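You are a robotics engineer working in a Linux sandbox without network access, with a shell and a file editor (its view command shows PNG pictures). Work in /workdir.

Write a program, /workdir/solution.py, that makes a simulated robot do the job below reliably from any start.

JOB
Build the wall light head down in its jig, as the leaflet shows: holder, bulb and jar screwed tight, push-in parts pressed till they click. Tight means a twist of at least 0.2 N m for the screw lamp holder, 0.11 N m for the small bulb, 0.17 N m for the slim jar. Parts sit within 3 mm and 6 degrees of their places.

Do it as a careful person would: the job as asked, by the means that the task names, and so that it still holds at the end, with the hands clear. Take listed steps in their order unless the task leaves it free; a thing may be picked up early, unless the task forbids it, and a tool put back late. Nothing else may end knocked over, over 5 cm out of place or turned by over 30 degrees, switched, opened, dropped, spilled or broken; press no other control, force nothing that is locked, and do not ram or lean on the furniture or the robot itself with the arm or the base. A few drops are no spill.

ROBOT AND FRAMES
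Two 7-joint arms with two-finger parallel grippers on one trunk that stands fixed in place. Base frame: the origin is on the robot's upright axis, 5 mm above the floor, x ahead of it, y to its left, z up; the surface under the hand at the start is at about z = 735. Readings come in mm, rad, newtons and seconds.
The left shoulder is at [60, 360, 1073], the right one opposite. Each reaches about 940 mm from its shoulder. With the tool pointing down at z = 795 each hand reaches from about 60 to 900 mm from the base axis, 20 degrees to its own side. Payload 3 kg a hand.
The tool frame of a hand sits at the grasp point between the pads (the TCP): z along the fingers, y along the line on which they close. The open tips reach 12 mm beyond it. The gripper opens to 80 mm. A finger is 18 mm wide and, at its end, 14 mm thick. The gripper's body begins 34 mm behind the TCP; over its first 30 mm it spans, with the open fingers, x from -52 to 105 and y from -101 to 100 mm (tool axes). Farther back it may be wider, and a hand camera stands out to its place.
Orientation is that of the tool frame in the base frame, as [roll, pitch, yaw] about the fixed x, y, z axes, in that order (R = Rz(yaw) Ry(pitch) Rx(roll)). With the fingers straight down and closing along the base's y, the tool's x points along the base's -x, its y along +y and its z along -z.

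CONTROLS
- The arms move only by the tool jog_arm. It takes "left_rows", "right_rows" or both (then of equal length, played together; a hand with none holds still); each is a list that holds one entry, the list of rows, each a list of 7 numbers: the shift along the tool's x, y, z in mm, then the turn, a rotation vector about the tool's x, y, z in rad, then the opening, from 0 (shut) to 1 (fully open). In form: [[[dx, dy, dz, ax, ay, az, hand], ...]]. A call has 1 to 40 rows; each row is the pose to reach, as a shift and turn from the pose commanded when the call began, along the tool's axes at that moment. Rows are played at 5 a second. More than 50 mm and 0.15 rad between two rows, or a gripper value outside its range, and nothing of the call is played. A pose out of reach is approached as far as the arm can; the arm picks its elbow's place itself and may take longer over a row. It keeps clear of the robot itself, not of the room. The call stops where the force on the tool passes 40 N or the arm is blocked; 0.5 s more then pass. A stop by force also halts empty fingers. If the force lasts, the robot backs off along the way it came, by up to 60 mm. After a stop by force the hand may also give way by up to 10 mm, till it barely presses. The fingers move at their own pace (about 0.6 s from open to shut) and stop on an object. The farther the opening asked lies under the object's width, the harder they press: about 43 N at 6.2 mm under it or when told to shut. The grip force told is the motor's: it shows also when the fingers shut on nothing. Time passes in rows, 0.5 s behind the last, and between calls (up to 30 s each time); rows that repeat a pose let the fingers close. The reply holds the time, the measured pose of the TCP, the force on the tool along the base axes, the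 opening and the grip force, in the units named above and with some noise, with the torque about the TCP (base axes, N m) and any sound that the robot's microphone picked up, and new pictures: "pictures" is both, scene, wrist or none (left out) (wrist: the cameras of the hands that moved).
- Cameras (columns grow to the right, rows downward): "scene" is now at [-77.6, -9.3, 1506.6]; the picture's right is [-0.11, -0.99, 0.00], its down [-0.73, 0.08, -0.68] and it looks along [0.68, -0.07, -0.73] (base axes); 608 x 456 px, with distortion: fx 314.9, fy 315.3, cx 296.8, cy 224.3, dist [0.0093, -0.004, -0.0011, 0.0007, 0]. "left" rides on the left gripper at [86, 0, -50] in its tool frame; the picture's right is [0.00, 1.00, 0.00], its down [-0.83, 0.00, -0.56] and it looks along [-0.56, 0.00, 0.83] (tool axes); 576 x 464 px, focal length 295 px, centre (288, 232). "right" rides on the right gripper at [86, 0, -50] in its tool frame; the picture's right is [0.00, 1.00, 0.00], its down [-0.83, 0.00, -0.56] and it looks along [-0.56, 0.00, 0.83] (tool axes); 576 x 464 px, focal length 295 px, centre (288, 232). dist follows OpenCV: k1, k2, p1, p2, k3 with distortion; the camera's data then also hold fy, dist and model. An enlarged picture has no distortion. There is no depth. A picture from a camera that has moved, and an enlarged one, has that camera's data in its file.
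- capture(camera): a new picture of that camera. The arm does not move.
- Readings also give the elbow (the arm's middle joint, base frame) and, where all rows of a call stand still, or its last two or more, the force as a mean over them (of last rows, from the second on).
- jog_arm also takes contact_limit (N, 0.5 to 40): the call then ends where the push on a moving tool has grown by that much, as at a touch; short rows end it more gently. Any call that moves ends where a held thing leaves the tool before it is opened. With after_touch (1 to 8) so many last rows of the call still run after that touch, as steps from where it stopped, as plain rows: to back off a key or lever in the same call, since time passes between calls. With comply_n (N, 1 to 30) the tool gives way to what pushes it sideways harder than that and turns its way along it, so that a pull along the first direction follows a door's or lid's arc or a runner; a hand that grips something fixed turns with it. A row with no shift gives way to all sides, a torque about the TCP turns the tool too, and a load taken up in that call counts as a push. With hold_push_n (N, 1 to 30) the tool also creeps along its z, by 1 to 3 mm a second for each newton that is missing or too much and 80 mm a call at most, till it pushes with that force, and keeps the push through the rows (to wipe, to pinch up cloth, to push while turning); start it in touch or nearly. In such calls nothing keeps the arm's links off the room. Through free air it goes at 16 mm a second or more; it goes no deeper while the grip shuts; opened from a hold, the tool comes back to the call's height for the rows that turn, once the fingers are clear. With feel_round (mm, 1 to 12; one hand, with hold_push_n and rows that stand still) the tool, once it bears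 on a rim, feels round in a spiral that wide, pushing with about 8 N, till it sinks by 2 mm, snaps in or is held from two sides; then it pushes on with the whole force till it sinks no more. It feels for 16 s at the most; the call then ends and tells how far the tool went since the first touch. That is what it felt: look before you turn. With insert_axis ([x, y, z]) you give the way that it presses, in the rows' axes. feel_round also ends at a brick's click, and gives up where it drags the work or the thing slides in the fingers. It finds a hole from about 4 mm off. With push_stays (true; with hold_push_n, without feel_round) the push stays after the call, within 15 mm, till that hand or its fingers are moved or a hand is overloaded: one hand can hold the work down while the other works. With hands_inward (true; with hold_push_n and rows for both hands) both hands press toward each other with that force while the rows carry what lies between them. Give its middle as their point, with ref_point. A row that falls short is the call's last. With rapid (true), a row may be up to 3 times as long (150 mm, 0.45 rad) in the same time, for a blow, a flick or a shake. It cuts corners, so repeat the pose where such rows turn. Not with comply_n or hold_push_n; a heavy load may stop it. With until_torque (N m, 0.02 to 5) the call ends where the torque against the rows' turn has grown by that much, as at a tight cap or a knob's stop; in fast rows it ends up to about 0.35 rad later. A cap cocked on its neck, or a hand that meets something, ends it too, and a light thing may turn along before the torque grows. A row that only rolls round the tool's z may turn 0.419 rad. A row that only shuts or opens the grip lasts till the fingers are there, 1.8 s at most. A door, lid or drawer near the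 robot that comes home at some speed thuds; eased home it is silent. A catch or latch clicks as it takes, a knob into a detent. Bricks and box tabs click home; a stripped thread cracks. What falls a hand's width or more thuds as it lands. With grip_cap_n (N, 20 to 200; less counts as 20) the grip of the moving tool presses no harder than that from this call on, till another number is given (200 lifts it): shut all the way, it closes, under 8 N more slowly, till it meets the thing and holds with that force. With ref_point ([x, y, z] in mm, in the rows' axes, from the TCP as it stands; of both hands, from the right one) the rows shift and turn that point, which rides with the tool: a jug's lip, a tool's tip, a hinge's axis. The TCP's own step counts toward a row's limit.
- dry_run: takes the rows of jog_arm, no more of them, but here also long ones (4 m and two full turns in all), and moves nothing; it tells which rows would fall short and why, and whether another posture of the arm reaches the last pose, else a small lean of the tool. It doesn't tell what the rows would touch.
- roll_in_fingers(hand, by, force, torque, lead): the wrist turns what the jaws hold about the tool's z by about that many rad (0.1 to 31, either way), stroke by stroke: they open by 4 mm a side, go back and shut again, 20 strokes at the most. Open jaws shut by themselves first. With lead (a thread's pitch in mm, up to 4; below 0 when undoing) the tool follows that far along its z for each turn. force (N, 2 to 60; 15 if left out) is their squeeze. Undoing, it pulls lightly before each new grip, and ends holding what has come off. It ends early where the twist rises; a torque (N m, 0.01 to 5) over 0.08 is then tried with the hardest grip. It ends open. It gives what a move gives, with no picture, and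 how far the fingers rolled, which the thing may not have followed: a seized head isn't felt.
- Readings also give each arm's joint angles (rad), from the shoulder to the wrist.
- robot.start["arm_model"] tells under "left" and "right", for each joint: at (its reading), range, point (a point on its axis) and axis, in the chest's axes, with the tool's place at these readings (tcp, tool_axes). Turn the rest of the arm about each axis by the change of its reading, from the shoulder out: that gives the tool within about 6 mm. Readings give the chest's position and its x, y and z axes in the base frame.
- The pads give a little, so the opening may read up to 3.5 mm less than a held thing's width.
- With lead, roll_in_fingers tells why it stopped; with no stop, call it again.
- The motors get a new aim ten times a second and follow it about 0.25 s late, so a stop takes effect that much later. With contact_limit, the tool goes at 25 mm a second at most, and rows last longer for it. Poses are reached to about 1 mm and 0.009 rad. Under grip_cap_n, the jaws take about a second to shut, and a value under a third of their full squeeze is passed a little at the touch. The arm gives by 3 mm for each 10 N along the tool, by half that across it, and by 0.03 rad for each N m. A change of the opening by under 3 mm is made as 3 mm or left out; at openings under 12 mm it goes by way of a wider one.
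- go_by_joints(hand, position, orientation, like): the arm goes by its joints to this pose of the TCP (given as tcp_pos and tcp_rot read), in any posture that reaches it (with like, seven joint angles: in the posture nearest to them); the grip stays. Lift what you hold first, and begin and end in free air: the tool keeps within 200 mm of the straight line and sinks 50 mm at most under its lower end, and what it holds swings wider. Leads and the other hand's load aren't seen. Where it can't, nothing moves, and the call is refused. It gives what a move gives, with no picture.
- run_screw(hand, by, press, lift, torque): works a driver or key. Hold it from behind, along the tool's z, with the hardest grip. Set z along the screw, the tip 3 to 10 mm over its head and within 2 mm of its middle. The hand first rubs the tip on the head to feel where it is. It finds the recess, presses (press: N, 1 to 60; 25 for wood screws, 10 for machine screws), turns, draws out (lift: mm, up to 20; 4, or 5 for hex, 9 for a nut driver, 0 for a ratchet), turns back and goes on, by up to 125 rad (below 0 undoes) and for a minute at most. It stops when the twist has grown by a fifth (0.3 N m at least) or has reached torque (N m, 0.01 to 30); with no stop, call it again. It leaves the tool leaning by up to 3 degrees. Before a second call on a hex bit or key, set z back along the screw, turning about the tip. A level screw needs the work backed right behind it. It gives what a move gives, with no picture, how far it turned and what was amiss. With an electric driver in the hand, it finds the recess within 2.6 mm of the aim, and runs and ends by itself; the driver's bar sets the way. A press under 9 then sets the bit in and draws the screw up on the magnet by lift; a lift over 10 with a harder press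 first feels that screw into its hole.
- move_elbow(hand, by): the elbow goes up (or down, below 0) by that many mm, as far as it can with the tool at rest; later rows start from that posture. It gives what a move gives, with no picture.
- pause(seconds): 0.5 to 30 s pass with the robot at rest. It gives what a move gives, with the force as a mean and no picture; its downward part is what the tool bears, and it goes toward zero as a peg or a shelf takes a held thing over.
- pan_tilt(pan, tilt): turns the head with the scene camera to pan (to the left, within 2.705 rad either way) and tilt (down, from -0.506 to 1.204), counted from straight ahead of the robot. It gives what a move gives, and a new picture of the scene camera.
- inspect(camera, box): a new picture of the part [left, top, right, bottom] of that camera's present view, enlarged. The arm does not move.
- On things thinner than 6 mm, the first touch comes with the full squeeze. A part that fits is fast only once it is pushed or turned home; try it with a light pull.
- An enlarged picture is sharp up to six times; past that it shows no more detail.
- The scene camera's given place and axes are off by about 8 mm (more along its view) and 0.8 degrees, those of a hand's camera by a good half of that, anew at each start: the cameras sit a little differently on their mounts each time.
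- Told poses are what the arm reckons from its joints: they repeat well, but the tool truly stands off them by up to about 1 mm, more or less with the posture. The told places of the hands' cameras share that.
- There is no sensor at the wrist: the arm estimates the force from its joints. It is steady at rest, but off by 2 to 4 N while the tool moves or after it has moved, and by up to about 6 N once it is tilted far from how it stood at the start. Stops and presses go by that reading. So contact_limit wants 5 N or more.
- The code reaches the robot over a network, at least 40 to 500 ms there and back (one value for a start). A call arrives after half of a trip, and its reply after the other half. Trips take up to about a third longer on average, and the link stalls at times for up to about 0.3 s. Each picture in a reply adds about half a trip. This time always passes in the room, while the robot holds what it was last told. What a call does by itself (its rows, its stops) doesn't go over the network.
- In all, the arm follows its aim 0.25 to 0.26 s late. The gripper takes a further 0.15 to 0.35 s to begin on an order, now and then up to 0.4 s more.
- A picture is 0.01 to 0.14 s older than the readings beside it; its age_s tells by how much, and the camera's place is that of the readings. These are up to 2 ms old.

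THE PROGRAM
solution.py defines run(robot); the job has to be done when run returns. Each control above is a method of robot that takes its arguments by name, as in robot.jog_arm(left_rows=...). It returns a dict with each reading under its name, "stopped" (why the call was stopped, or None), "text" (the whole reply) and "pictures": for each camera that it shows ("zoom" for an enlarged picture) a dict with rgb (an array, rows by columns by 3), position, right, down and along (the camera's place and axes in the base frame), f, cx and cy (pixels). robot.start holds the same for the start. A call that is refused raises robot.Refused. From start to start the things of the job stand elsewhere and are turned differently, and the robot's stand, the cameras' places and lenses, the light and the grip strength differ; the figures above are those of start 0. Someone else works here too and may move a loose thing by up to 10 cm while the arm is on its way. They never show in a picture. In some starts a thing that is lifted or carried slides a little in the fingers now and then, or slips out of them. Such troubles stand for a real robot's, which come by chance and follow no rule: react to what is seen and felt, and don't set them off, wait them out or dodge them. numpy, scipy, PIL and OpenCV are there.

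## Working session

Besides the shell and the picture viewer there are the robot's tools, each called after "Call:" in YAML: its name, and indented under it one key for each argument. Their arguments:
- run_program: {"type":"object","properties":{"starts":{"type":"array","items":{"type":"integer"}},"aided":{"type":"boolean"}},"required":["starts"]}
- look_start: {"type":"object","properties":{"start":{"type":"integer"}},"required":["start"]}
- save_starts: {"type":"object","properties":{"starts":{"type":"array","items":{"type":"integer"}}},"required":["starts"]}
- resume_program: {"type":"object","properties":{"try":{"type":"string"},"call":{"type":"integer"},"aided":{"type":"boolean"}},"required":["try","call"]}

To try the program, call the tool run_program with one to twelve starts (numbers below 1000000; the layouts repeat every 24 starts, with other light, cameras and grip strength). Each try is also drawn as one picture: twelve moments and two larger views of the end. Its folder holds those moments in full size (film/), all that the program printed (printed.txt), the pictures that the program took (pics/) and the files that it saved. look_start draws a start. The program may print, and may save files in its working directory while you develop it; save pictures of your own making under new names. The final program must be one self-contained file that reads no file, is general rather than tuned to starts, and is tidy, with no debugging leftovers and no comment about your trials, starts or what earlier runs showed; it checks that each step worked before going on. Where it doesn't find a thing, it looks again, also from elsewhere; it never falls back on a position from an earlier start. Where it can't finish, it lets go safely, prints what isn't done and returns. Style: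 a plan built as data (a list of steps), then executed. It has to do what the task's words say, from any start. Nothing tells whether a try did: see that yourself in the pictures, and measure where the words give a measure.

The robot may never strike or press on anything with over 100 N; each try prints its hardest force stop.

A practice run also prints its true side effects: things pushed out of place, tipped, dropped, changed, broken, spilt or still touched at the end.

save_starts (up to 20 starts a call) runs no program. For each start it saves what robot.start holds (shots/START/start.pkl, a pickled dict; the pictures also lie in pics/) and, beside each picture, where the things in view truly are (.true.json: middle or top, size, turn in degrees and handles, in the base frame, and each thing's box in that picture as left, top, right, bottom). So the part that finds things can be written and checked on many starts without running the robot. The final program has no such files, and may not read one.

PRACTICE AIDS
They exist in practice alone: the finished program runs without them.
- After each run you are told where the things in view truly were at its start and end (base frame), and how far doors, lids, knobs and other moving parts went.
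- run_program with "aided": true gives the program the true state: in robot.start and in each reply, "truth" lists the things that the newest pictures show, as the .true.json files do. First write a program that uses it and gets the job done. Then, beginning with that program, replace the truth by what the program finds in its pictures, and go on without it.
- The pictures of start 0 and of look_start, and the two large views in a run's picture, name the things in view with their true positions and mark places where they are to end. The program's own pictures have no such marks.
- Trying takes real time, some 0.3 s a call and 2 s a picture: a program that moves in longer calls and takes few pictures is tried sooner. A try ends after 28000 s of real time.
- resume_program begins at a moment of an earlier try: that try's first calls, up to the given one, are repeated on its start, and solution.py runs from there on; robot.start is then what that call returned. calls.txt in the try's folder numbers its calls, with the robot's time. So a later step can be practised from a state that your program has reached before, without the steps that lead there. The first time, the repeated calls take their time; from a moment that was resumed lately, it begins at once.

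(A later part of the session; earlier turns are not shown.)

Call:
run_program:
  starts: [74,52,56,59,61,64,65,71]
  aided: true

```text
start 74: the program ran to its end; ended at 2123 s after 1429 calls; force stops 0; side effects: none; picture: runs/021_start74/film.png
truly, at the start (base frame, mm): lamp jig middle [557.0, -106.0, 788.0], turned -70.0 degrees; cone hood middle [671.0, 263.0, 823.0], turned -89.0 degrees; centring disc middle [739.0, 95.0, 758.0], turned 52.0 degrees; centring disc middle [580.0, 116.0, 758.0], turned -89.0 degrees; spacer tube middle [556.0, 188.0, 770.0], turned 76.0 degrees; drilled lid middle [483.0, 293.0, 755.0], turned -119.0 degrees; sealing sleeve middle [488.0, 200.0, 759.0], turned -22.0 degrees; bracket pipe middle [663.0, -326.0, 803.0], turned -121.0 degrees; wall plate middle [516.0, -485.0, 798.0], turned -93.0 degrees; screw lamp holder middle [439.0, 129.0, 761.0], turned 26.0 degrees; small bulb middle [507.0, -3.0, 754.0], turned 111.0 degrees; slim jar middle [681.0, -482.0, 774.0], turned -63.0 degrees; trim collar middle [520.0, -309.0, 760.0], turned -93.0 degrees; lever connector middle [431.0, -494.0, 755.0], turned -7.0 degrees; lever connector middle [438.0, -424.0, 755.0], turned -24.0 degrees; bracket cover middle [530.0, -405.0, 768.0], turned 96.0 degrees
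truly, at the end (base frame, mm): lamp jig middle [557.0, -106.0, 788.0], turned -70.0 degrees; cone hood middle [554.0, -96.0, 832.0], turned -160.0 degrees; centring disc middle [554.0, -97.0, 883.0], turned 21.0 degrees; centring disc middle [554.0, -96.0, 819.0], turned -105.0 degrees; spacer tube middle [554.0, -97.0, 851.0], turned 49.0 degrees; bracket pipe middle [562.0, -118.0, 864.0], turned -69.0 degrees; wall plate middle [583.0, -175.0, 858.0], turned -69.0 degrees; small bulb middle [554.0, -97.0, 945.0], turned 107.0 degrees; slim jar middle [554.0, -97.0, 944.0], turned 12.0 degrees; trim collar middle [554.0, -96.0, 925.0], turned -71.0 degrees; bracket cover middle [579.0, -161.0, 863.0], turned -69.0 degrees; cable bush middle [565.0, -166.0, 886.0], turned -75.0 degrees; locking peg middle [600.0, -164.0, 876.0], turned 36.0 degrees; lamp body board middle [541.0, -388.0, 753.0], turned -93.0 degrees; lamp stack board middle [592.0, 199.0, 763.0], turned -89.0 degrees
The wall light is built.
step 16 t 2123 cpu 536 MB 409

start 52: the program ran to its end; ended at 2281 s after 1557 calls; force stops 0; side effects: none; picture: runs/021_start52/film.png
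truly, at the start (base frame, mm): lamp jig middle [544.0, -82.0, 789.0], turned -149.0 degrees; cone hood middle [571.0, 286.0, 824.0], turned -93.0 degrees; centring disc middle [592.0, 90.0, 759.0], turned -165.0 degrees; centring disc middle [468.0, 147.0, 759.0], turned -93.0 degrees; spacer tube middle [474.0, 252.0, 771.0], turned -28.0 degrees; drilled lid middle [438.0, 378.0, 754.0], turned 12.0 degrees; sealing sleeve middle [337.0, 267.0, 760.0], turned 67.0 degrees; bracket pipe middle [589.0, -273.0, 804.0], turned -169.0 degrees; wall plate middle [425.0, -456.0, 799.0], turned -93.0 degrees; screw lamp holder middle [437.0, 313.0, 763.0], turned -122.0 degrees; small bulb middle [336.0, 122.0, 765.0], turned -161.0 degrees; slim jar middle [427.0, -379.0, 775.0], turned 33.0 degrees; trim collar middle [430.0, -280.0, 762.0], turned -93.0 degrees; lever connector middle [287.0, -279.0, 751.0], turned -177.0 degrees; lever connector middle [309.0, -225.0, 756.0], turned 170.0 degrees; bracket cover middle [286.0, -487.0, 765.0], turned -2.0 degrees
truly, at the end (base frame, mm): lamp jig middle [544.0, -82.0, 789.0], turned -149.0 degrees; cone hood middle [552.0, -77.0, 833.0], turned -150.0 degrees; centring disc middle [553.0, -77.0, 820.0], turned 180.0 degrees; centring disc middle [553.0, -77.0, 884.0], turned -98.0 degrees; spacer tube middle [553.0, -77.0, 852.0], turned -48.0 degrees; bracket pipe middle [532.0, -89.0, 865.0], turned -149.0 degrees; wall plate middle [481.0, -120.0, 860.0], turned -149.0 degrees; screw lamp holder middle [552.0, -77.0, 916.0], turned 59.0 degrees; slim jar middle [552.0, -77.0, 945.0], turned 5.0 degrees; trim collar middle [552.0, -77.0, 926.0], turned 68.0 degrees; bracket cover middle [493.0, -113.0, 864.0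], turned -149.0 degrees; cable bush middle [486.0, -101.0, 887.0], turned -165.0 degrees; lamp stack board middle [485.0, 230.0, 765.0], turned -93.0 degrees; lamp body board middle [449.0, -357.0, 755.0], turned -94.0 degrees; jar caddy middle [652.0, -887.0, 757.0], turned -93.0 degrees
The wall light is built.
step 16 t 2281 cpu 515 MB 415

start 56: the program ran to its end; ended at 2129 s after 1321 calls; force stops 1, the hardest at 40 N; side effects: none; picture: runs/021_start56/film.png
truly, at the start (base frame, mm): lamp jig middle [746.0, 114.0, 798.0], turned 110.0 degrees; cone hood middle [764.0, 493.0, 833.0], turned -87.0 degrees; centring disc middle [863.0, 310.0, 766.0], turned 85.0 degrees; centring disc middle [689.0, 303.0, 768.0], turned -61.0 degrees; spacer tube middle [637.0, 417.0, 780.0], turned 11.0 degrees; drilled lid middle [636.0, 513.0, 765.0], turned -87.0 degrees; sealing sleeve middle [586.0, 413.0, 769.0], turned -101.0 degrees; bracket pipe middle [774.0, -113.0, 813.0], turned -90.0 degrees; wall plate middle [656.0, -263.0, 808.0], turned -90.0 degrees; screw lamp holder middle [528.0, 547.0, 771.0], turned 24.0 degrees; small bulb middle [583.0, 306.0, 773.0], turned -123.0 degrees; slim jar middle [809.0, -258.0, 783.0], turned -91.0 degrees; trim collar middle [651.0, -86.0, 770.0], turned -90.0 degrees; lever connector middle [743.0, -16.0, 761.0], turned 90.0 degrees; lever connector middle [525.0, -88.0, 765.0], turned -178.0 degrees; bracket cover middle [661.0, -193.0, 778.0], turned -90.0 degrees
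truly, at the end (base frame, mm): lamp jig middle [746.0, 114.0, 798.0], turned 110.0 degrees; cone hood middle [749.0, 104.0, 842.0], turned -161.0 degrees; centring disc middle [749.0, 104.0, 893.0], turned 40.0 degrees; centring disc middle [749.0, 104.0, 829.0], turned -76.0 degrees; spacer tube middle [749.0, 104.0, 861.0], turned -24.0 degrees; drilled lid middle [749.0, 104.0, 910.0], turned -127.0 degrees; sealing sleeve middle [749.0, 105.0, 917.0], turned -129.0 degrees; bracket pipe middle [741.0, 127.0, 874.0], turned 110.0 degrees; wall plate middle [721.0, 183.0, 868.0], turned 110.0 degrees; screw lamp holder middle [749.0, 104.0, 924.0], turned 44.0 degrees; small bulb middle [749.0, 104.0, 955.0], turned -87.0 degrees; slim jar middle [749.0, 104.0, 954.0], turned 26.0 degrees; trim collar middle [749.0, 105.0, 935.0], turned -68.0 degrees; lever connector middle [740.0, 173.0, 858.0], turned -70.0 degrees; lever connector middle [712.0, 163.0, 858.0], turned -69.0 degrees; bracket cover middle [725.0, 169.0, 873.0], turned 110.0 degrees
The wall light is built.
step 16 t 2129 cpu 514 MB 403

start 59: the program ran to its end; ended at 3951 s after 2494 calls; force stops 0; side effects: none; picture: runs/021_start59/film.png
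truly, at the start (base frame, mm): lamp jig middle [717.0, -158.0, 779.0], turned -47.0 degrees; cone hood middle [756.0, 216.0, 814.0], turned -95.0 degrees; centring disc middle [752.0, 32.0, 749.0], turned 87.0 degrees; centring disc middle [624.0, 25.0, 749.0], turned -17.0 degrees; spacer tube middle [555.0, 219.0, 761.0], turned 62.0 degrees; drilled lid middle [631.0, 254.0, 747.0], turned -95.0 degrees; sealing sleeve middle [586.0, 139.0, 750.0], turned -105.0 degrees; bracket pipe middle [742.0, -379.0, 794.0], turned 17.0 degrees; wall plate middle [599.0, -525.0, 789.0], turned -93.0 degrees; screw lamp holder middle [552.0, 267.0, 753.0], turned -60.0 degrees; small bulb middle [513.0, 102.0, 755.0], turned -90.0 degrees; slim jar middle [712.0, -518.0, 765.0], turned 52.0 degrees; trim collar middle [603.0, -349.0, 752.0], turned -93.0 degrees; lever connector middle [445.0, -464.0, 740.0], turned 168.0 degrees; lever connector middle [502.0, -349.0, 756.0], turned 8.0 degrees; bracket cover middle [577.0, -462.0, 759.0], turned 103.0 degrees
truly, at the end (base frame, mm): lamp jig middle [717.0, -158.0, 779.0], turned -46.0 degrees; cone hood middle [710.0, -150.0, 823.0], turned -46.0 degrees; centring disc middle [711.0, -151.0, 874.0], turned 71.0 degrees; centring disc middle [711.0, -150.0, 810.0], turned -16.0 degrees; spacer tube middle [711.0, -151.0, 842.0], turned -79.0 degrees; drilled lid middle [711.0, -151.0, 892.0], turned -65.0 degrees; sealing sleeve middle [710.0, -150.0, 898.0], turned -31.0 degrees; bracket pipe middle [727.0, -168.0, 855.0], turned -45.0 degrees; wall plate middle [770.0, -211.0, 843.0], turned -45.0 degrees; screw lamp holder middle [711.0, -150.0, 906.0], turned 23.0 degrees; small bulb middle [711.0, -151.0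, 936.0], turned 83.0 degrees; slim jar middle [711.0, -151.0, 935.0], turned 70.0 degrees; trim collar middle [711.0, -151.0, 916.0], turned -57.0 degrees; lever connector middle [748.0, -210.0, 839.0], turned 135.0 degrees; lever connector middle [769.0, -189.0, 839.0], turned -45.0 degrees; bracket cover middle [851.0, -207.0, 748.0], turned 18.0 degrees
SKIPPED cover no hand can get at the cover
SKIPPED plate the plate does not go home
SKIPPED pin the pin does not go home
The wall light is built.
step 16 t 3951 cpu 627 MB 409

start 61: the program ran to its end; ended at 1955 s after 1195 calls; force stops 0; side effects: none; picture: runs/021_start61/film.png
truly, at the start (base frame, mm): lamp jig middle [508.0, 70.0, 787.0], turned 137.0 degrees; cone hood middle [604.0, 396.0, 822.0], turned -88.0 degrees; centring disc middle [692.0, 244.0, 755.0], turned -162.0 degrees; centring disc middle [515.0, 248.0, 757.0], turned -88.0 degrees; spacer tube middle [516.0, 333.0, 769.0], turned -118.0 degrees; drilled lid middle [451.0, 474.0, 752.0], turned -19.0 degrees; sealing sleeve middle [385.0, 319.0, 758.0], turned 114.0 degrees; bracket pipe middle [710.0, -209.0, 802.0], turned -147.0 degrees; wall plate middle [526.0, -357.0, 797.0], turned -88.0 degrees; screw lamp holder middle [384.0, 428.0, 760.0], turned 56.0 degrees; small bulb middle [402.0, 201.0, 762.0], turned -126.0 degrees; slim jar middle [691.0, -374.0, 773.0], turned -134.0 degrees; trim collar middle [501.0, -113.0, 757.0], turned 91.0 degrees; lever connector middle [595.0, -167.0, 754.0], turned -23.0 degrees; lever connector middle [391.0, -333.0, 754.0], turned 172.0 degrees; bracket cover middle [529.0, -287.0, 767.0], turned -88.0 degrees
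truly, at the end (base frame, mm): lamp jig middle [508.0, 70.0, 787.0], turned 137.0 degrees; cone hood middle [516.0, 63.0, 831.0], turned -133.0 degrees; centring disc middle [516.0, 63.0, 818.0], turned -178.0 degrees; centring disc middle [515.0, 63.0, 882.0], turned -102.0 degrees; spacer tube middle [516.0, 63.0, 850.0], turned -147.0 degrees; bracket pipe middle [498.0, 79.0, 863.0], turned 138.0 degrees; wall plate middle [455.0, 120.0, 857.0], turned 138.0 degrees; slim jar middle [515.0, 63.0, 942.0], turned 28.0 degrees; trim collar middle [516.0, 63.0, 923.0], turned 107.0 degrees; bracket cover middle [465.0, 110.0, 861.0], turned 138.0 degrees; cable bush middle [474.0, 120.0, 885.0], turned -68.0 degrees; locking peg middle [444.0, 103.0, 874.0], turned -105.0 degrees; lamp body board middle [543.0, -258.0, 752.0], turned -88.0 degrees; lamp stack board middle [524.0, 331.0, 762.0], turned -88.0 degrees
The wall light is built.
step 16 t 1955 cpu 502 MB 415

start 64: the program ran to its end; ended at 1965 s after 1339 calls; force stops 0; side effects: none; picture: runs/021_start64/film.png
truly, at the start (base frame, mm): lamp jig middle [486.0, -99.0, 787.0], turned -126.0 degrees; cone hood middle [608.0, 213.0, 822.0], turned -97.0 degrees; centring disc middle [643.0, 74.0, 757.0], turned -15.0 degrees; centring disc middle [497.0, 81.0, 757.0], turned -97.0 degrees; spacer tube middle [515.0, 193.0, 769.0], turned 31.0 degrees; drilled lid middle [487.0, 289.0, 755.0], turned -65.0 degrees; sealing sleeve middle [437.0, 218.0, 758.0], turned -62.0 degrees; bracket pipe middle [592.0, -332.0, 802.0], turned 173.0 degrees; wall plate middle [415.0, -519.0, 797.0], turned -97.0 degrees; screw lamp holder middle [415.0, 294.0, 761.0], turned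 -38.0 degrees; small bulb middle [401.0, 136.0, 763.0], turned 75.0 degrees; slim jar middle [597.0, -530.0, 772.0], turned 74.0 degrees; trim collar middle [413.0, -304.0, 760.0], turned -136.0 degrees; lever connector middle [311.0, -260.0, 750.0], turned 89.0 degrees; lever connector middle [358.0, -447.0, 754.0], turned 2.0 degrees; bracket cover middle [429.0, -450.0, 767.0], turned -97.0 degrees
truly, at the end (base frame, mm): lamp jig middle [486.0, -99.0, 787.0], turned -126.0 degrees; cone hood middle [492.0, -91.0, 831.0], turned -127.0 degrees; centring disc middle [492.0, -90.0, 818.0], turned -36.0 degrees; centring disc middle [492.0, -91.0, 882.0], turned -109.0 degrees; spacer tube middle [492.0, -91.0, 850.0], turned 3.0 degrees; drilled lid middle [492.0, -91.0, 900.0], turned -92.0 degrees; sealing sleeve middle [492.0, -91.0, 906.0], turned -38.0 degrees; bracket pipe middle [478.0, -110.0, 863.0], turned -126.0 degrees; wall plate middle [443.0, -159.0, 858.0], turned -126.0 degrees; screw lamp holder middle [492.0, -91.0, 914.0], turned 52.0 degrees; small bulb middle [492.0, -91.0, 944.0], turned -66.0 degrees; slim jar middle [492.0, -91.0, 943.0], turned 5.0 degrees; trim collar middle [492.0, -91.0, 924.0], turned -125.0 degrees; lever connector middle [464.0, -155.0, 847.0], turned 54.0 degrees; bracket cover middle [451.0, -147.0, 862.0], turned -126.0 degrees; cable bush middle [440.0, -139.0, 885.0], turned 83.0 degrees
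The wall light is built.
step 16 t 1965 cpu 476 MB 418

start 65: the program ran to its end; ended at 5249 s after 2954 calls; force stops 5, the hardest at 42 N; side effects: wl cover on the floor; picture: runs/021_start65/film.png
truly, at the start (base frame, mm): lamp jig middle [705.0, 121.0, 786.0], turned 161.0 degrees; cone hood middle [720.0, 446.0, 822.0], turned -90.0 degrees; centring disc middle [755.0, 299.0, 756.0], turned -97.0 degrees; centring disc middle [626.0, 301.0, 756.0], turned -90.0 degrees; spacer tube middle [511.0, 454.0, 768.0], turned 165.0 degrees; drilled lid middle [593.0, 474.0, 754.0], turned -90.0 degrees; sealing sleeve middle [602.0, 413.0, 757.0], turned -16.0 degrees; bracket pipe middle [815.0, -129.0, 799.0], turned -54.0 degrees; wall plate middle [619.0, -304.0, 796.0], turned -90.0 degrees; screw lamp holder middle [528.0, 515.0, 760.0], turned 40.0 degrees; small bulb middle [492.0, 323.0, 762.0], turned -129.0 degrees; slim jar middle [749.0, -296.0, 794.0], turned -90.0 degrees; trim collar middle [650.0, -96.0, 759.0], turned 143.0 degrees; lever connector middle [471.0, -130.0, 750.0], turned -180.0 degrees; lever connector middle [474.0, -216.0, 750.0], turned -180.0 degrees; bracket cover middle [624.0, -234.0, 766.0], turned -90.0 degrees
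truly, at the end (base frame, mm): lamp jig middle [706.0, 120.0, 786.0], turned 161.0 degrees; cone hood middle [715.0, 117.0, 831.0], turned -109.0 degrees; centring disc middle [715.0, 116.0, 881.0], turned -113.0 degrees; centring disc middle [715.0, 117.0, 818.0], turned -109.0 degrees; spacer tube middle [715.0, 116.0, 849.0], turned 132.0 degrees; drilled lid middle [715.0, 116.0, 899.0], turned -124.0 degrees; sealing sleeve middle [715.0, 117.0, 905.0], turned -49.0 degrees; bracket pipe middle [693.0, 124.0, 862.0], turned 161.0 degrees; wall plate middle [635.0, 145.0, 850.0], turned 161.0 degrees; small bulb middle [715.0, 117.0, 943.0], turned -86.0 degrees; slim jar middle [715.0, 117.0, 942.0], turned 0.0 degrees; trim collar middle [715.0, 117.0, 923.0], turned 155.0 degrees; lever connector middle [663.0, 151.0, 848.0], turned -19.0 degrees; lever connector middle [646.0, 124.0, 846.0], turned -18.0 degrees; cable bush middle [606.0, -381.0, 747.0], turned 148.0 degrees; locking peg middle [632.0, 126.0, 868.0], turned -52.0 degrees
SKIPPED connector the connector was not found
SKIPPED cover the cover caught on its way in
SKIPPED plate the plate does not go home
SKIPPED pin the pin does not go home
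The wall light is built.
step 16 t 5249 cpu 939 MB 439

start 71: the program ran to its end; ended at 2187 s after 1296 calls; force stops 0; side effects: none; picture: runs/021_start71/film.png
truly, at the start (base frame, mm): lamp jig middle [549.0, -83.0, 789.0], turned 167.0 degrees; cone hood middle [613.0, 254.0, 824.0], turned -93.0 degrees; centring disc middle [700.0, 90.0, 756.0], turned 93.0 degrees; centring disc middle [562.0, 105.0, 759.0], turned -162.0 degrees; spacer tube middle [474.0, 187.0, 771.0], turned 122.0 degrees; drilled lid middle [466.0, 302.0, 756.0], turned 178.0 degrees; sealing sleeve middle [380.0, 226.0, 760.0], turned -44.0 degrees; bracket pipe middle [591.0, -380.0, 804.0], turned -85.0 degrees; wall plate middle [431.0, -490.0, 799.0], turned -95.0 degrees; screw lamp holder middle [386.0, 327.0, 763.0], turned 34.0 degrees; small bulb middle [403.0, 152.0, 764.0], turned -78.0 degrees; slim jar middle [561.0, -492.0, 796.0], turned -95.0 degrees; trim collar middle [441.0, -313.0, 761.0], turned -95.0 degrees; lever connector middle [305.0, -257.0, 753.0], turned 175.0 degrees; lever connector middle [381.0, -411.0, 756.0], turned -27.0 degrees; bracket cover middle [470.0, -443.0, 769.0], turned 82.0 degrees
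truly, at the end (base frame, mm): lamp jig middle [549.0, -83.0, 789.0], turned 167.0 degrees; cone hood middle [559.0, -86.0, 833.0], turned -103.0 degrees; centring disc middle [558.0, -86.0, 884.0], turned 67.0 degrees; centring disc middle [559.0, -86.0, 820.0], turned -171.0 degrees; spacer tube middle [559.0, -86.0, 852.0], turned 97.0 degrees; drilled lid middle [558.0, -86.0, 901.0], turned 107.0 degrees; bracket pipe middle [536.0, -81.0, 865.0], turned 168.0 degrees; wall plate middle [477.0, -68.0, 859.0], turned 168.0 degrees; slim jar middle [558.0, -86.0, 945.0], turned 28.0 degrees; trim collar middle [558.0, -85.0, 926.0], turned -112.0 degrees; bracket cover middle [491.0, -71.0, 864.0], turned 168.0 degrees; cable bush middle [494.0, -57.0, 887.0], turned -17.0 degrees; locking peg middle [476.0, -87.0, 877.0], turned -69.0 degrees; lamp body board middle [459.0, -393.0, 754.0], turned -95.0 degrees; lamp stack board middle [527.0, 197.0, 765.0], turned -93.0 degrees
The wall light is built.
step 16 t 2187 cpu 443 MB 419
```

```bash
cd /workdir && ./tr 021; ./lg 021_start59 10 "probed|touch F| res |probe ->|ELBOW|move_elbow|watch -> True" | head -70
```

```text
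start52 5hold WOULD MEET | 6slee probe x11 | 8conn WOULD MEET x23 | 9conn WOULD MEET x3, take:there is no free way for left hand, press_home | 10cove WOULD MEET | 11grom take:fingers did not close on grommet as they should | 12plat probe x3 | 13pin press_home | 14bulb WOULD MEET x2 | 16coll insert:collar slipped out of left hand, take:there is no free way for left hand x2, press_home
start56 look lay_down x2 | 5hold screw_home | 8conn take:fingers did not close on connector as they should | 9conn F40, lay_down, press_home | 10cove take:fingers did not close on cover as they should, probe x2 | 11grom probe x2 | 12plat probe x3 | 13pin probe x2, press_home | 16coll press_home
start59 9conn lay_down, press_home | 10cove pick_up:cover slipped out of right hand, insert:right hand fell short: None, insert:cover slipped out of right hand, THUD, advance:no hand can get at cover x8 | 12plat probe x3, press_home x28 | 13pin press_home x27 | 15jar screw_home | 16coll press_home
start61 5hold WOULD MEET x3 | 9conn press_home | 10cove pick_up:cover slipped out of right hand | 12plat probe x3 | 13pin probe x2, press_home | 14bulb WOULD MEET x5 | 15jar WOULD MEET | 16coll press_home
start64 look lay_down | 8conn WOULD MEET, lay_down | 9conn WOULD MEET x2, press_home | 10cove probe x2, WOULD MEET x2, press_home | 13pin press_home | 16coll press_home
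start65 5hold screw_home | 9conn probe x4, is_home:connector does not show in its place, locate:connector was not found | 10cove probe x163, insert:cover caught on its way in x11, lay_down x5, THUD, THUD, THUD | 12plat probe x3, press_home x28, F42 x3 | 13pin press_home x27, F41, F42 | 15jar screw_home | 16coll press_home
start71 4lid take:lid is no longer where it was | 9conn press_home | 10cove WOULD MEET | 13pin press_home | 16coll press_home
start74 look lay_down x2 | 9conn lay_down, press_home | 13pin press_home | 16coll press_home
777 ===== step 10 cover t=1209 cpu=319
777 carry_out cover
777 advance cover 12
777 locate cover <function Builder.advance.<locals>.<lambda> at 0x7f763e03bba0>
777 study cover
792 m060 cover 3 share 0.75 moved [0.2 1.3 0.4] 0.6deg truth err [-0.7 0.7 0.5] tilt 0.2/0
792 pick -> (1.24 right <590.0 -458.3 781.0|0.2 0.0 88.0> (G(w18.8 t-0 z42) 32.80 <0.0 0.0 0.0|0.0 0.0 0.0>))
792 pick_up (1.24 right <590.0 -458.3 781.0|0.2 0.0 88.0> (G(w18.8 t-0 z42) 32.80 <0.0 0.0 0.0|0.0 0.0 0.0>)) cover
792 take right cover G(w18.8 t-0 z42) 32.80 <0.0 0.0 0.0|0.0 0.0 0.0>
795 m061 cover 1 share 0.73 moved [-0.1 0.6 0.1] 0.2deg truth err [-0.7 1.3 0.6] tilt 0.4/0
799 grip right 0 -> 18.00 29.90
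800 # DROP jog_arm stopped in row 5 (right hand): the held thing left the tool; the commanded pose is now the measured one 79.60 0.00
800 TROUBLE pick_up the cover slipped out of the right hand
800 look_round cover cover
830 find cover 0.68 <579.9 -460.2 738.4|-0.1 -0.2 100.6>
830 advance cover 12
830 locate cover <function Builder.advance.<locals>.<lambda> at 0x7f763e03bba0>
830 study cover
839 m062 cover 3 share 0.71 moved [0.6 0.2 1. ] 0.3deg truth err [0.4 0.1 0.4] tilt 0.2/0
839 pick -> (1.81 right <593.8 -456.6 782.0|-7.1 -3.5 115.7> (G(w18.8 t-8 z43) 32.80 <0.0 0.0 0.0|0.0 0.0 0.0>))
839 pick_up (1.81 right <593.8 -456.6 782.0|-7.1 -3.5 115.7> (G(w18.8 t-8 z43) 32.80 <0.0 0.0 0.0|0.0 0.0 0.0>)) cover
839 take right cover G(w18.8 t-8 z43) 32.80 <0.0 0.0 0.0|0.0 0.0 0.0>
843 m063 cover 1 share 0.86 moved [-1.2 0.5 0. ] 0.2deg truth err [-0.8 0.6 0.4] tilt 0.2/0
847 grip right 0 -> 18.00 29.60
848 advance cover 12
848 insert (0.08 right <748.0 -210.5 877.7|4.4 7.2 -31.6> 0.00) cover
851 TROUBLE insert the right hand fell short: None
851 advance cover 12
851 insert (2.08 right <748.0 -210.5 877.7|4.4 7.2 -31.6> 0.00) cover
853 # DROP jog_arm stopped in row 5 (right hand): the held thing left the tool; the commanded pose is now the measured one 79.60 0.00
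853 TROUBLE insert the cover slipped out of the right hand
853 look_round cover cover
855 # jog_arm right {} {'heard': 'thud'} F [ 0.1 -0.9 0.3] w 79.60
885 find cover 0.63 <852.1 -213.0 767.3|16.1 3.3 17.6>
885 advance cover 12
885 locate cover <function Builder.advance.<locals>.<lambda> at 0x7f762e9f1760>
885 study cover
895 m064 cover 3 share 0.54 moved [ 0. -0. -0.8] 3.8deg truth err [-0. -0.5 -0.7] tilt 163.6/163
895 pick -> (inf None None None)
895 pick -> (inf None None None)
895 TROUBLE advance no hand can get at the cover
895 advance cover 12
895 locate cover <function Builder.advance.<locals>.<lambda> at 0x7f762e9f1760>
895 study cover
904 m065 cover 3 share 0.69 moved [-0.2 0.3 1.6] 1.9deg truth err [-0.2 -0.2 0.9] tilt 163.3/163
904 pick -> (inf None None None)
904 pick -> (inf None None None)
904 TROUBLE advance no hand can get at the cover
904 advance cover 12
904 locate cover <function Builder.advance.<locals>.<lambda> at 0x7f762e9f1760>
904 study cover
913 m066 cover 3 share 0.54 moved [ 0.3 -0.2 -1.2] 1.8deg truth err [ 0. -0.3 -0.3] tilt 163.7/163
913 pick -> (inf None None None)
913 pick -> (inf None None None)
913 TROUBLE advance no hand can get at the cover
913 advance cover 12
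913 locate cover <function Builder.advance.<locals>.<lambda> at 0x7f762e9f1760>
913 study cover
923 m067 cover 3 share 0.70 moved [-0.1 -0. 1. ] 1.8deg truth err [-0.1 -0.4 0.7] tilt 163.2/163
923 pick -> (inf None None None)
923 pick -> (inf None None None)
923 TROUBLE advance no hand can get at the cover
923 advance cover 12
923 locate cover <function Builder.advance.<locals>.<lambda> at 0x7f762e9f1760>
923 study cover
932 m068 cover 3 share 0.54 moved [-0.1 -0.4 -1.1] 1.8deg truth err [-0.2 -0.7 -0.4] tilt 163.6/163
932 pick -> (inf None None None)
932 pick -> (inf None None None)
932 TROUBLE advance no hand can get at the cover
932 advance cover 12
```

```bash
cd /workdir && ./rd 021_start59 right 846-855; ./tx 021_start59 849 850 851 | cut -c1-500; ./lg 021_start65 9 " res |probe ->|ELBOW|move_elbow|watch -> True|locate|study|advance|carry_out" | head -64
```

```text
846 1337.8 [593.2 -456.7 782.3] [-3.14 0.138 2.012] F [0.6 0.5 2.9] w 32.8 
847 1339.5 [593.1 -456.7 782.3] [-3.14 0.138 2.012] F [0.6 0.2 3.0] w 18.0 
848 1341.2 [592.9 -456.2 821.3] [-3.14 0.138 2.012] F [-0.4 -1.8 0.3] w 18.0 
850 1348.0 [745.0 -215.8 974.8] [3.131 0.14 -0.628] F [-0.2 0.2 -0.2] w 18.0 
851 1349.7 [754.3 -215.5 934.5] [-3.104 0.147 -0.553] F [6.1 -9.5 31.1] w 18.4 
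855 1357.2 [710.3 -203.0 995.5] [3.131 -0.206 -3.136] F [0.1 -0.9 0.3] w 79.6 
850 jog_arm {} t: 1348.0
851 jog_arm {} t: 1349.7
625 ===== step 9 connector t=1195 cpu=292
637 m054 connector 3 share 0.76 moved [0.5 0.9 1.3] 1.2deg truth err [ 0.8 -0.1 0.7] tilt 79.5/79
637 pick -> (8.55 right <464.2 -137.2 758.7|-11.7 -10.8 -125.6> (G(w20 t-76 z9) 29.00 <0.0 0.0 0.0|0.0 0.0 0.0>))
637 pick_up (8.55 right <464.2 -137.2 758.7|-11.7 -10.8 -125.6> (G(w20 t-76 z9) 29.00 <0.0 0.0 0.0|0.0 0.0 0.0>)) connector
637 take right connector G(w20 t-76 z9) 29.00 <0.0 0.0 0.0|0.0 0.0 0.0>
640 m055 connector 1 share 0.85 moved [-0.3 -0.5 0.2] 1.3deg truth err [ 0.5 -0.6 0.8] tilt 80.8/79
644 grip right 0 -> 19.00 30.50
645 hand_over -> (3.80 right <624.8 -120.0 848.1|22.5 40.0 -81.6> G(w20 t-0 z38))
645 pass_on (3.80 right <624.8 -120.0 848.1|22.5 40.0 -81.6> G(w20 t-0 z38))
653 m056 connector 2 share 0.71 moved [-0.4 2.2 -0.4] 1.7deg truth err [ 0.5 0.3 -0.1] tilt 45.2/45
653 hand_over -> (3.80 right <624.8 -120.0 848.1|21.6 39.7 -81.0> G(w20 t-0 z38))
653 pass_on (3.80 right <624.8 -120.0 848.1|21.6 39.7 -81.0> G(w20 t-0 z38))
661 m057 connector 2 share 0.71 moved [ 1. -0.4 0.3] 0.4deg truth err [1.3 0.3 0. ] tilt 45.6/46
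661 take left connector G(w20 t-0 z38) 32
664 m058 connector 3 share 0.73 moved [-1.2 1.3 -0.2] 0.8deg truth err [ 0.1 1.6 -0.2] tilt 46.4/46
670 grip left 0 -> 18.90 30.30
670 let_go right 8 [ 37.4 -20.4 42.3]
671 grip right 28 -> 28.10 0.10
672 insert (2.61 left <655.8 154.1 868.8|0.0 -0.0 159.8> 8.58) connector
677 line_up connector left (0 0 22)
681 m059 connector 4 share 0.67 moved [-0.1 0.2 -0.1] 2.3deg truth err [-0.3 0.9 0.7] tilt 2.7/0
686 m060 connector 4 share 0.67 moved [-0.3 0.1 -0. ] 0.7deg truth err [-1.1 0.9 0.7] tilt 1.1/3
686 lower connector left 8.58
688 # jog_arm left {'contact_limit': 7} touch F [ 1.3 1.8 -0.2] w 18.90
688 probed <-3.0 0.1 18.5|0.3 1.9 -0.3>
689 # jog_arm left {'contact_limit': 9} touch F [0.6 2.3 0.1] w 18.90
689 probed <-3.9 0.1 19.1|0.4 1.4 -0.2>
692 # jog_arm left {'contact_limit': 7} touch F [2. 2.3 0.6] w 18.90
692 probed <1.1 -0.6 19.1|-0.1 0.3 -0.3>
693 # jog_arm left {'contact_limit': 9} touch F [1.5 2.3 1. ] w 18.90
693 probed <1.4 -0.2 10.0|0.2 0.3 0.2>
693 let_go left 4 [ 2.2 -0.7 49.9]
694 grip left 24 -> 23.90 0.00
695 is_home connector connector
703 m061 connector 4 share 0.28 moved [ 4.8 -1.9 4. ] 2.1deg truth err [-3.1 1. 1.9] tilt 2.1/50
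703 verify 0.28 <-3.9 -0.4 3.9|-1.8 -1.0 1.1>
703 TROUBLE is_home the connector does not show in its place
714 m062 connector 3 share 0.36 moved [-1.1 1.2 2.1] 19.5deg truth err [-4.2 2.2 3.9] tilt 20.3/50
714 look_round connector connector
747 find connector 0.15 <653.4 156.6 844.0|5.4 3.5 163.0>
854 find plate 0.69 <619.0 -302.2 746.7|1.8 -0.1 -90.0>
854 find collar 0.67 <650.0 -96.4 747.3|0.1 -0.3 -176.0>
854 find cover 0.71 <624.1 -234.6 746.5|0.6 -0.3 -89.8>
854 find bulb 0.52 <474.9 307.7 761.7|-68.0 56.4 139.9>
854 find connector 0.16 <607.9 -387.2 746.6|84.9 2.7 -177.7>
854 find grommet 0.61 <599.4 -391.9 749.2|71.4 -46.7 146.7>
854 find pin 0.45 <502.9 -276.3 753.1|-83.5 -30.4 -160.3>
854 find jar 0.54 <749.4 -296.9 745.9|-0.2 0.0 8.8>
854 find connector 0.15 <694.2 475.7 786.4|-1.3 1.1 -40.4>
963 find plate 0.69 <619.1 -302.1 746.8|1.7 -0.1 -90.1>
963 find collar 0.65 <650.1 -96.3 747.1|0.1 -0.1 179.5>
963 find cover 0.70 <624.2 -234.3 746.6|1.0 -0.3 -89.9>
963 find bulb 0.50 <475.0 307.6 761.8|-68.2 56.5 140.4>
963 find connector 0.15 <608.5 -361.4 759.9|-58.8 6.2 -16.6>
963 find grommet 0.57 <599.3 -391.7 749.8|69.9 -47.0 147.2>
963 find pin 0.46 <503.0 -276.0 753.2|-83.8 -30.7 -159.9>
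963 find jar 0.56 <749.6 -296.7 745.9|-0.1 -0.0 -179.3>
963 find connector 0.10 <433.1 -8.2 747.8|89.4 0.9 0.5>
963 SKIPPED the connector was not found
963 ===== step 10 cover t=1669 cpu=545
972 m063 cover 3 share 0.70 moved [0.4 0.7 0.5] 1.4deg truth err [0.5 0.1 1.1] tilt 0.3/0
972 pick -> (2.04 right <611.0 -234.5 789.7|6.7 4.2 119.8> (G(w18.8 t8 z43) 32.80 <0.0 0.0 0.0|0.0 0.0 0.0>))
972 pick_up (2.04 right <611.0 -234.5 789.7|6.7 4.2 119.8> (G(w18.8 t8 z43) 32.80 <0.0 0.0 0.0|0.0 0.0 0.0>)) cover
972 take right cover G(w18.8 t8 z43) 32.80 <0.0 0.0 0.0|0.0 0.0 0.0>
```

```bash
cd /workdir && python3 -c "
import cv2,numpy as np
ims=[cv2.imread(f'runs/021_start65/m/{n:03d}.jpg') for n in (60,61,62)]; ims=[np.pad(i,((0,0),(0,2304-i.shape[1]),(0,0))) for i in ims]
im=np.vstack(ims); cv2.imwrite('/tmp/v.png',cv2.resize(im,None,fx=0.75,fy=0.75,interpolation=cv2.INTER_AREA))"; ./rd-j 021_start65 left 682-695; grep -E "^ (68[6-9]|69[0-3]) " runs/021_start65/log.txt | cut -c1-140; ./rd-j 021_start59 right 848-851; grep -E "^ (84[89]|85[0-3]) " runs/021_start59/log.txt | cut -c1-200; grep -E "^85[0-3] " runs/021_start59/calls.txt | cut -c1-300
```

```text
682 1295.6 [656.5 154.1 890.6] [-3.14 -0.038 2.796] F [1.3 2.4 -0.6] w 18.9 [0.363 0.489 -0.035 1.866 0.023 0.827 -0.028]
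687 1299.8 [657.4 153.6 887.5] [-3.138 -0.021 2.796] F [-3.5 4.2 12.2] w 18.9 [0.361 0.49 -0.033 1.878 0.026 0.796 -0.031]
688 1301.2 [658.5 153.5 887.3] [-3.138 -0.019 2.793] F [1.3 1.8 -0.2] w 18.9 [0.36 0.49 -0.031 1.878 0.026 0.792 -0.035]
689 1302.9 [659.7 153.1 887.9] [-3.136 -0.028 2.794] F [0.6 2.3 0.1] w 18.9 [0.36 0.497 -0.03 1.862 0.026 0.812 -0.033]
690 1304.7 [655.1 154.6 890.5] [3.133 -0.068 2.803] F [1.1 2.1 -0.7] w 18.9 [0.368 0.497 -0.037 1.845 0.012 0.869 -0.012]
691 1306.7 [656.1 154.4 889.3] [3.14 -0.051 2.794] F [1.8 2.3 0.6] w 18.9 [0.363 0.494 -0.033 1.859 0.017 0.84 -0.026]
692 1308.2 [655.8 154.9 887.8] [3.138 -0.047 2.793] F [2.0 2.3 0.6] w 18.9 [0.363 0.494 -0.033 1.864 0.014 0.833 -0.024]
693 1310.1 [655.5 154.8 878.7] [-3.14 -0.047 2.801] F [1.5 2.3 1.0] w 18.9 [0.361 0.508 -0.031 1.868 0.023 0.813 -0.023]
694 1312.0 [655.3 154.8 878.9] [-3.136 -0.053 2.801] F [0.4 1.6 1.0] w 23.9 [0.358 0.51 -0.028 1.862 0.026 0.822 -0.026]
695 1314.1 [658.5 153.6 928.6] [-3.136 -0.056 2.803] F [0.7 2.7 -1.7] w 23.9 [0.356 0.442 -0.028 1.827 0.021 0.929 -0.021]
 686     m060 connector 4 share 0.67 moved [-0.3  0.1 -0. ] 0.7deg truth err [-1.1  0.9  0.7] tilt 1.1/3
 686    lower connector left 8.58
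 687       res [ 0.4 -0.3  5.8] [-15.6 -27.3  -2.1]
 688      # jog_arm left {'contact_limit': 7} touch  F [ 1.3  1.8 -0.2] w 18.90
 688     probe -> 10.80
 688     probed <-3.0 0.1 18.5|0.3 1.9 -0.3>
 689      # jog_arm left {'contact_limit': 9} touch  F [0.6 2.3 0.1] w 18.90
 689     probe -> 11.63
 689     probed <-3.9 0.1 19.1|0.4 1.4 -0.2>
 690       res [-0.7  0.2 -0.3] [11.6 12.9  4.3]
 691       res [ 0.3  0.  -0.2] [-0.6 -0.8 -4.3]
 692      # jog_arm left {'contact_limit': 7} touch  F [2.  2.3 0.6] w 18.90
 692     probe -> 11.20
 692     probed <1.1 -0.6 19.1|-0.1 0.3 -0.3>
 693      # jog_arm left {'contact_limit': 9} touch  F [1.5 2.3 1. ] w 18.90
 693     probe -> 2.16
 693     probed <1.4 -0.2 10.0|0.2 0.3 0.2>
 693    let_go left 4 [ 2.2 -0.7 49.9]
848 1341.2 [592.9 -456.2 821.3] [-3.14 0.138 2.012] F [-0.4 -1.8 0.3] w 18.0 [0.134 0.415 -0.283 2.299 -0.01 0.368 1.016]
850 1348.0 [745.0 -215.8 974.8] [3.131 0.14 -0.628] F [-0.2 0.2 -0.2] w 18.0 [-0.215 0.696 0.546 1.388 -0.253 1.248 -2.182]
851 1349.7 [754.3 -215.5 934.5] [-3.104 0.147 -0.553] F [6.1 -9.5 31.1] w 18.4 [-0.244 0.775 0.578 1.393 -0.288 1.162 -2.25]
 848  advance cover 12
 848   insert (0.08 right <748.0 -210.5 877.7|4.4 7.2 -31.6> 0.00) cover
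 851    TROUBLE insert the right hand fell short: None
 851  advance cover 12
 851   insert (2.08 right <748.0 -210.5 877.7|4.4 7.2 -31.6> 0.00) cover
 853    # DROP jog_arm stopped in row 5 (right hand): the held thing left the tool; the commanded pose is now the measured one 79.60 0.00
 853    TROUBLE insert the cover slipped out of the right hand
 853  look_round cover cover
850 1348.0 s jog_arm
851 1349.7 s jog_arm
852 1350.0 s dry_run
853 1351.7 s jog_arm
```

View /tmp/v.png

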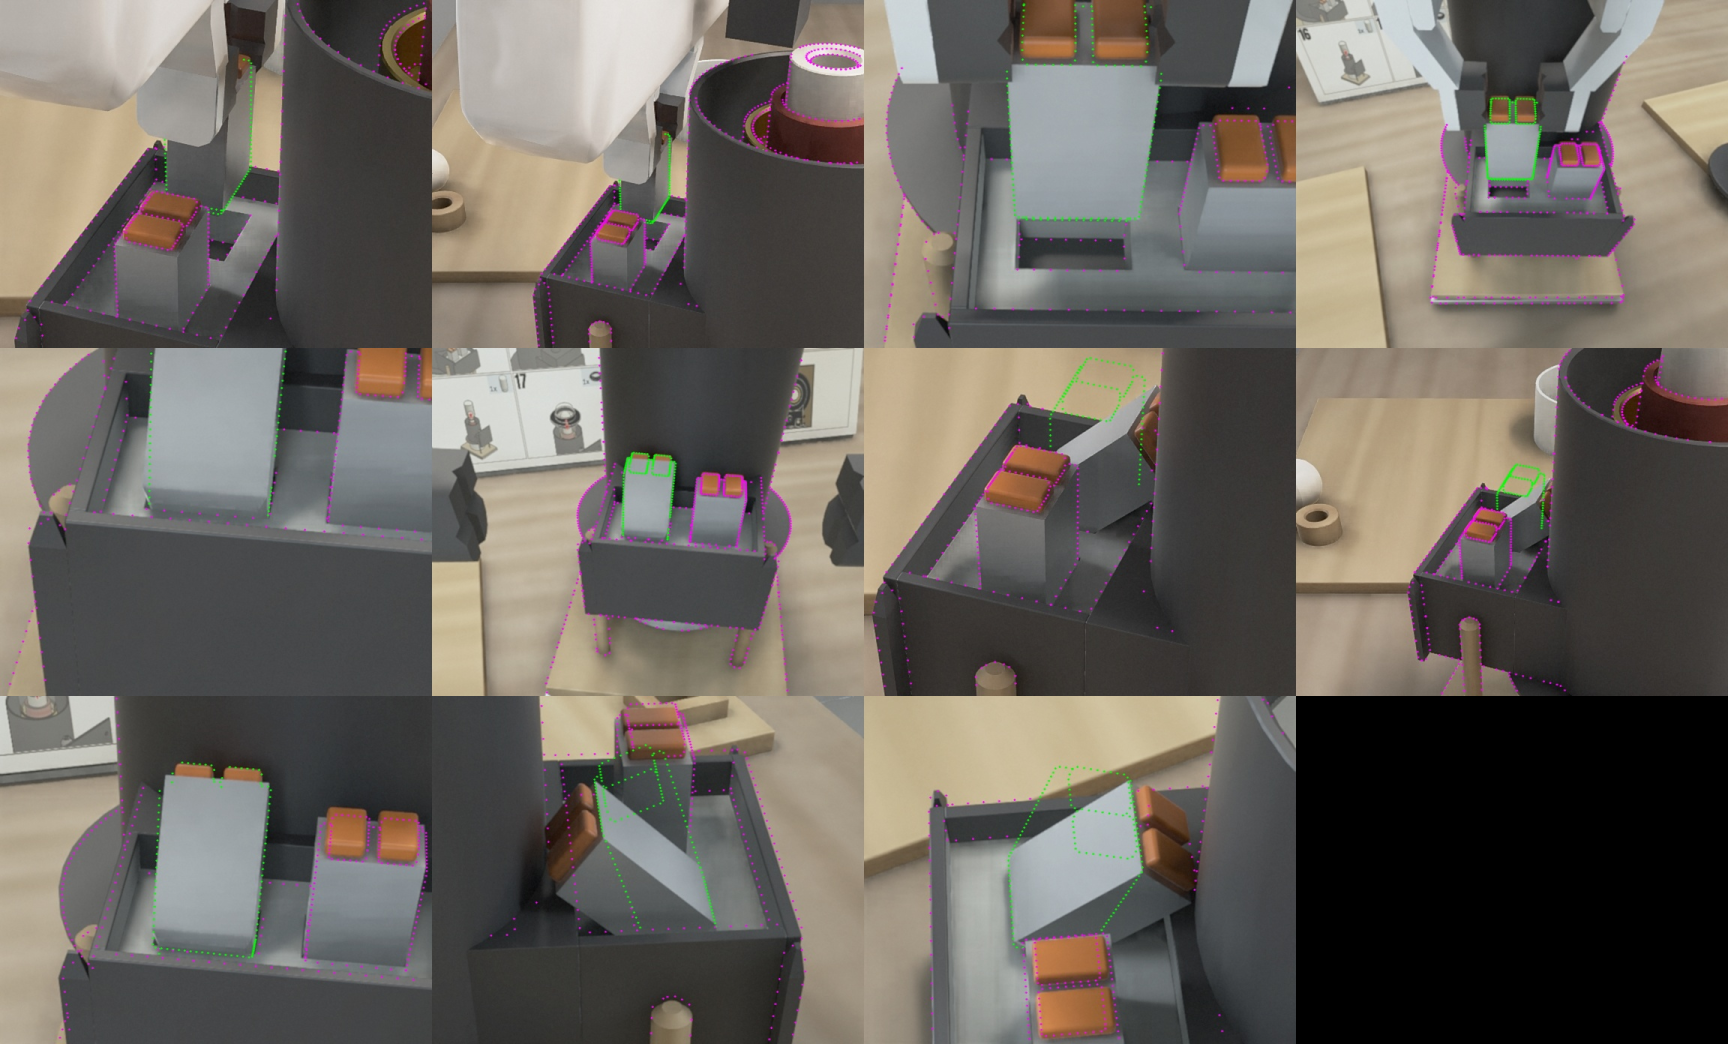

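```bash
cd /workdir && cat > dev/rel.py <<'E'
import glob,re,sys,collections
out=collections.defaultdict(list)
for f in sorted(sum([glob.glob(f'/workdir/runs/{p}*/log.txt') for p in sys.argv[1:]],[])):
    step=None;cur=None
    for l in open(f):
        m=re.search(r'===== step (\d+) (\w+)',l)
        if m: step=(int(m[1]),m[2])
        m=re.search(r' lower \w+ \w+ ([\d.]+)',l)
        if m: cur=[float(m[1]),[]]; touch=False
        if ' touch ' in l: touch=True
        m=re.search(r'probed <(\S+) (\S+) (\S+)\|',l)
        if m and cur: cur[1].append(m[3]+'t'*touch); touch=False
        if cur and re.search(r' (let_go|press|screw) |TROUBLE',l):
            out[step].append(f"{cur[0]:.1f}:{cur[1][-1] if cur[1] else ''}"+(f'({len(cur[1])})' if len(cur[1])>1 else '')+'!'*('TROUBLE' in l)); cur=None
for k in sorted(out): print(k,' '.join(out[k]).replace('0.0:',''))
E
python3 dev/rel.py 020 021
```

```text
(0, 'hood') -0.5t -0.5t -0.6 0.0t -0.3 -0.1t 0.2t 0.6t 0.1t 0.1t 0.6t 0.1t -0.4t 0.3t 0.5 0.3
(1, 'disc') 45.1:44.5 45.1:44.4 44.9:44.3 45.2:44.8 44.5:44.1 45.3:44.9 45.1:44.0 44.9:44.4 44.4:43.4 45.2:44.3 45.1:44.4 44.9:44.3 44.7:44.1 45.5:44.8 44.8:44.0 44.7:44.5
(2, 'spacer') 0.5t 0.6t 0.5t 0.4t 0.5t 0.0 0.9t 0.5t 0.7 0.7t 0.3 0.3t 0.5t 0.4t 0.7t 0.5t
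(3, 'disc') 0.5 0.3t 0.6t 0.2t -0.1t 0.6t 0.3t -0.0 0.6t -0.3 0.2t 0.6t 0.6 0.6t 0.4t -0.2
(4, 'lid') 0.3t 0.6t 1.2t 0.7t 0.7t 0.2t 0.4t 0.4 0.2t 0.6 0.2 0.7t 0.4t 0.7t 0.5 0.5
(5, 'holder') 6.1t 7.2t 7.0t 6.5t 6.9t 6.2t 6.7t 6.2t 6.3t 6.3t 6.1t 6.6t 6.3t 6.3t 7.0t 6.4t
(6, 'sleeve') 26.0:25.8 25.8:25.4(2) 26.0:26.1 25.9:24.6 26.1:26.4 25.5:25.1 26.5:26.2 26.1:25.6 26.0:26.5(11) 25.9:25.4 26.6:25.8 26.1:25.8 26.1:26.1t 26.2:26.3 26.2:26.1 25.5:25.4
(7, 'pipe') 1.5:0.8 3.0:1.9 3.0:2.8 3.0:1.8 4.1:3.3 3.8:3.6 3.5:2.5 3.5:2.8 3.2:2.3 0.5:0.6 3.4:2.4 3.5:3.0 3.8:3.1 1.6:0.8 3.6:3.0 2.8:1.9
(8, 'connector') 1.4t 1.2t 1.2t 1.5t 16.5t(14)! 2.8:12.6t(14)! 2.3t 0.7t 1.0t 1.5t 1.4t 1.6t 0.7 1.1t 1.6t 1.3t 1.5t 0.5t
(9, 'connector') 7.7:7.5 8.2:7.7 8.4:8.0 8.3:12.8t(14)! 8.1:7.4 8.3:7.3 9.0:8.6 8.6:8.0 8.6:7.6 8.3:8.0 8.4:7.6 9.0:8.1 8.8:8.3 7.4:6.9 8.6:10.0t(4) 8.7:8.4 8.3:7.7
(10, 'cover') 1.4t 1.8t 3.4t 1.3t 1.6t 0.8 1.0t 1.2t 1.9t 1.2(2) 1.2t 1.3:1.2(2) 10.5t(14)! 25.4t(17)! 11.9t(15)! 12.1t(14)! 10.5t(15)! 12.9t(14)! 2.2:12.7t(15)! 14.1t(14)! 8.4t(17)! 14.1t(14)! 11.0t(14)! 1.8t 1.4t
(11, 'grommet') 0.1 0.0 1.0t 0.9t 0.1(2) 0.6t 0.8t 0.6(2) 0.2 0.3(2) 0.8t 1.0t 0.8t 0.9t
(12, 'plate') 0.9t -0.2t(3) -0.0(3) -0.1(2) -0.4(2) -0.2 -1.3 -0.4t -0.2t(3) -0.5(3) -3.3(3) -0.4(3) -0.1t -3.2(3) -0.3t -0.3
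(13, 'pin') 8.8:10.2(2) 2.2:6.1t 2.5:6.0t 2.2:7.4t 1.9:6.3t 1.1:6.0t(2) 2.4:6.5t 1.4:6.3t(2) 1.2:5.6t 1.7:6.5(2) -0.9 2.2:5.9(2) 2.1:5.6t -0.3 2.4:4.7t 1.8:6.4t
(14, 'bulb') 6.5t 6.7t 6.3t 6.4t 6.3t 6.4t 6.6t 6.3t 6.3t 6.0t 6.0t 6.1t 6.8t 6.6t 5.8t
(15, 'jar') 3.6t 3.1t 4.0t 3.6t 3.3t 3.2t 3.1t 3.6t 3.5t 3.3t 2.9t 4.0t 3.0t 3.6t 3.8t 3.6t
(16, 'collar') 22.3:21.6 20.9:20.6 22.5:22.2 21.9:21.3 21.9:21.6 21.4:21.5 22.0:21.3 21.7:21.8 22.1:21.6 22.0:21.4 21.3:20.8 21.1:20.3 22.4:21.5 21.8:20.5 21.4:20.7 21.1:20.9
```

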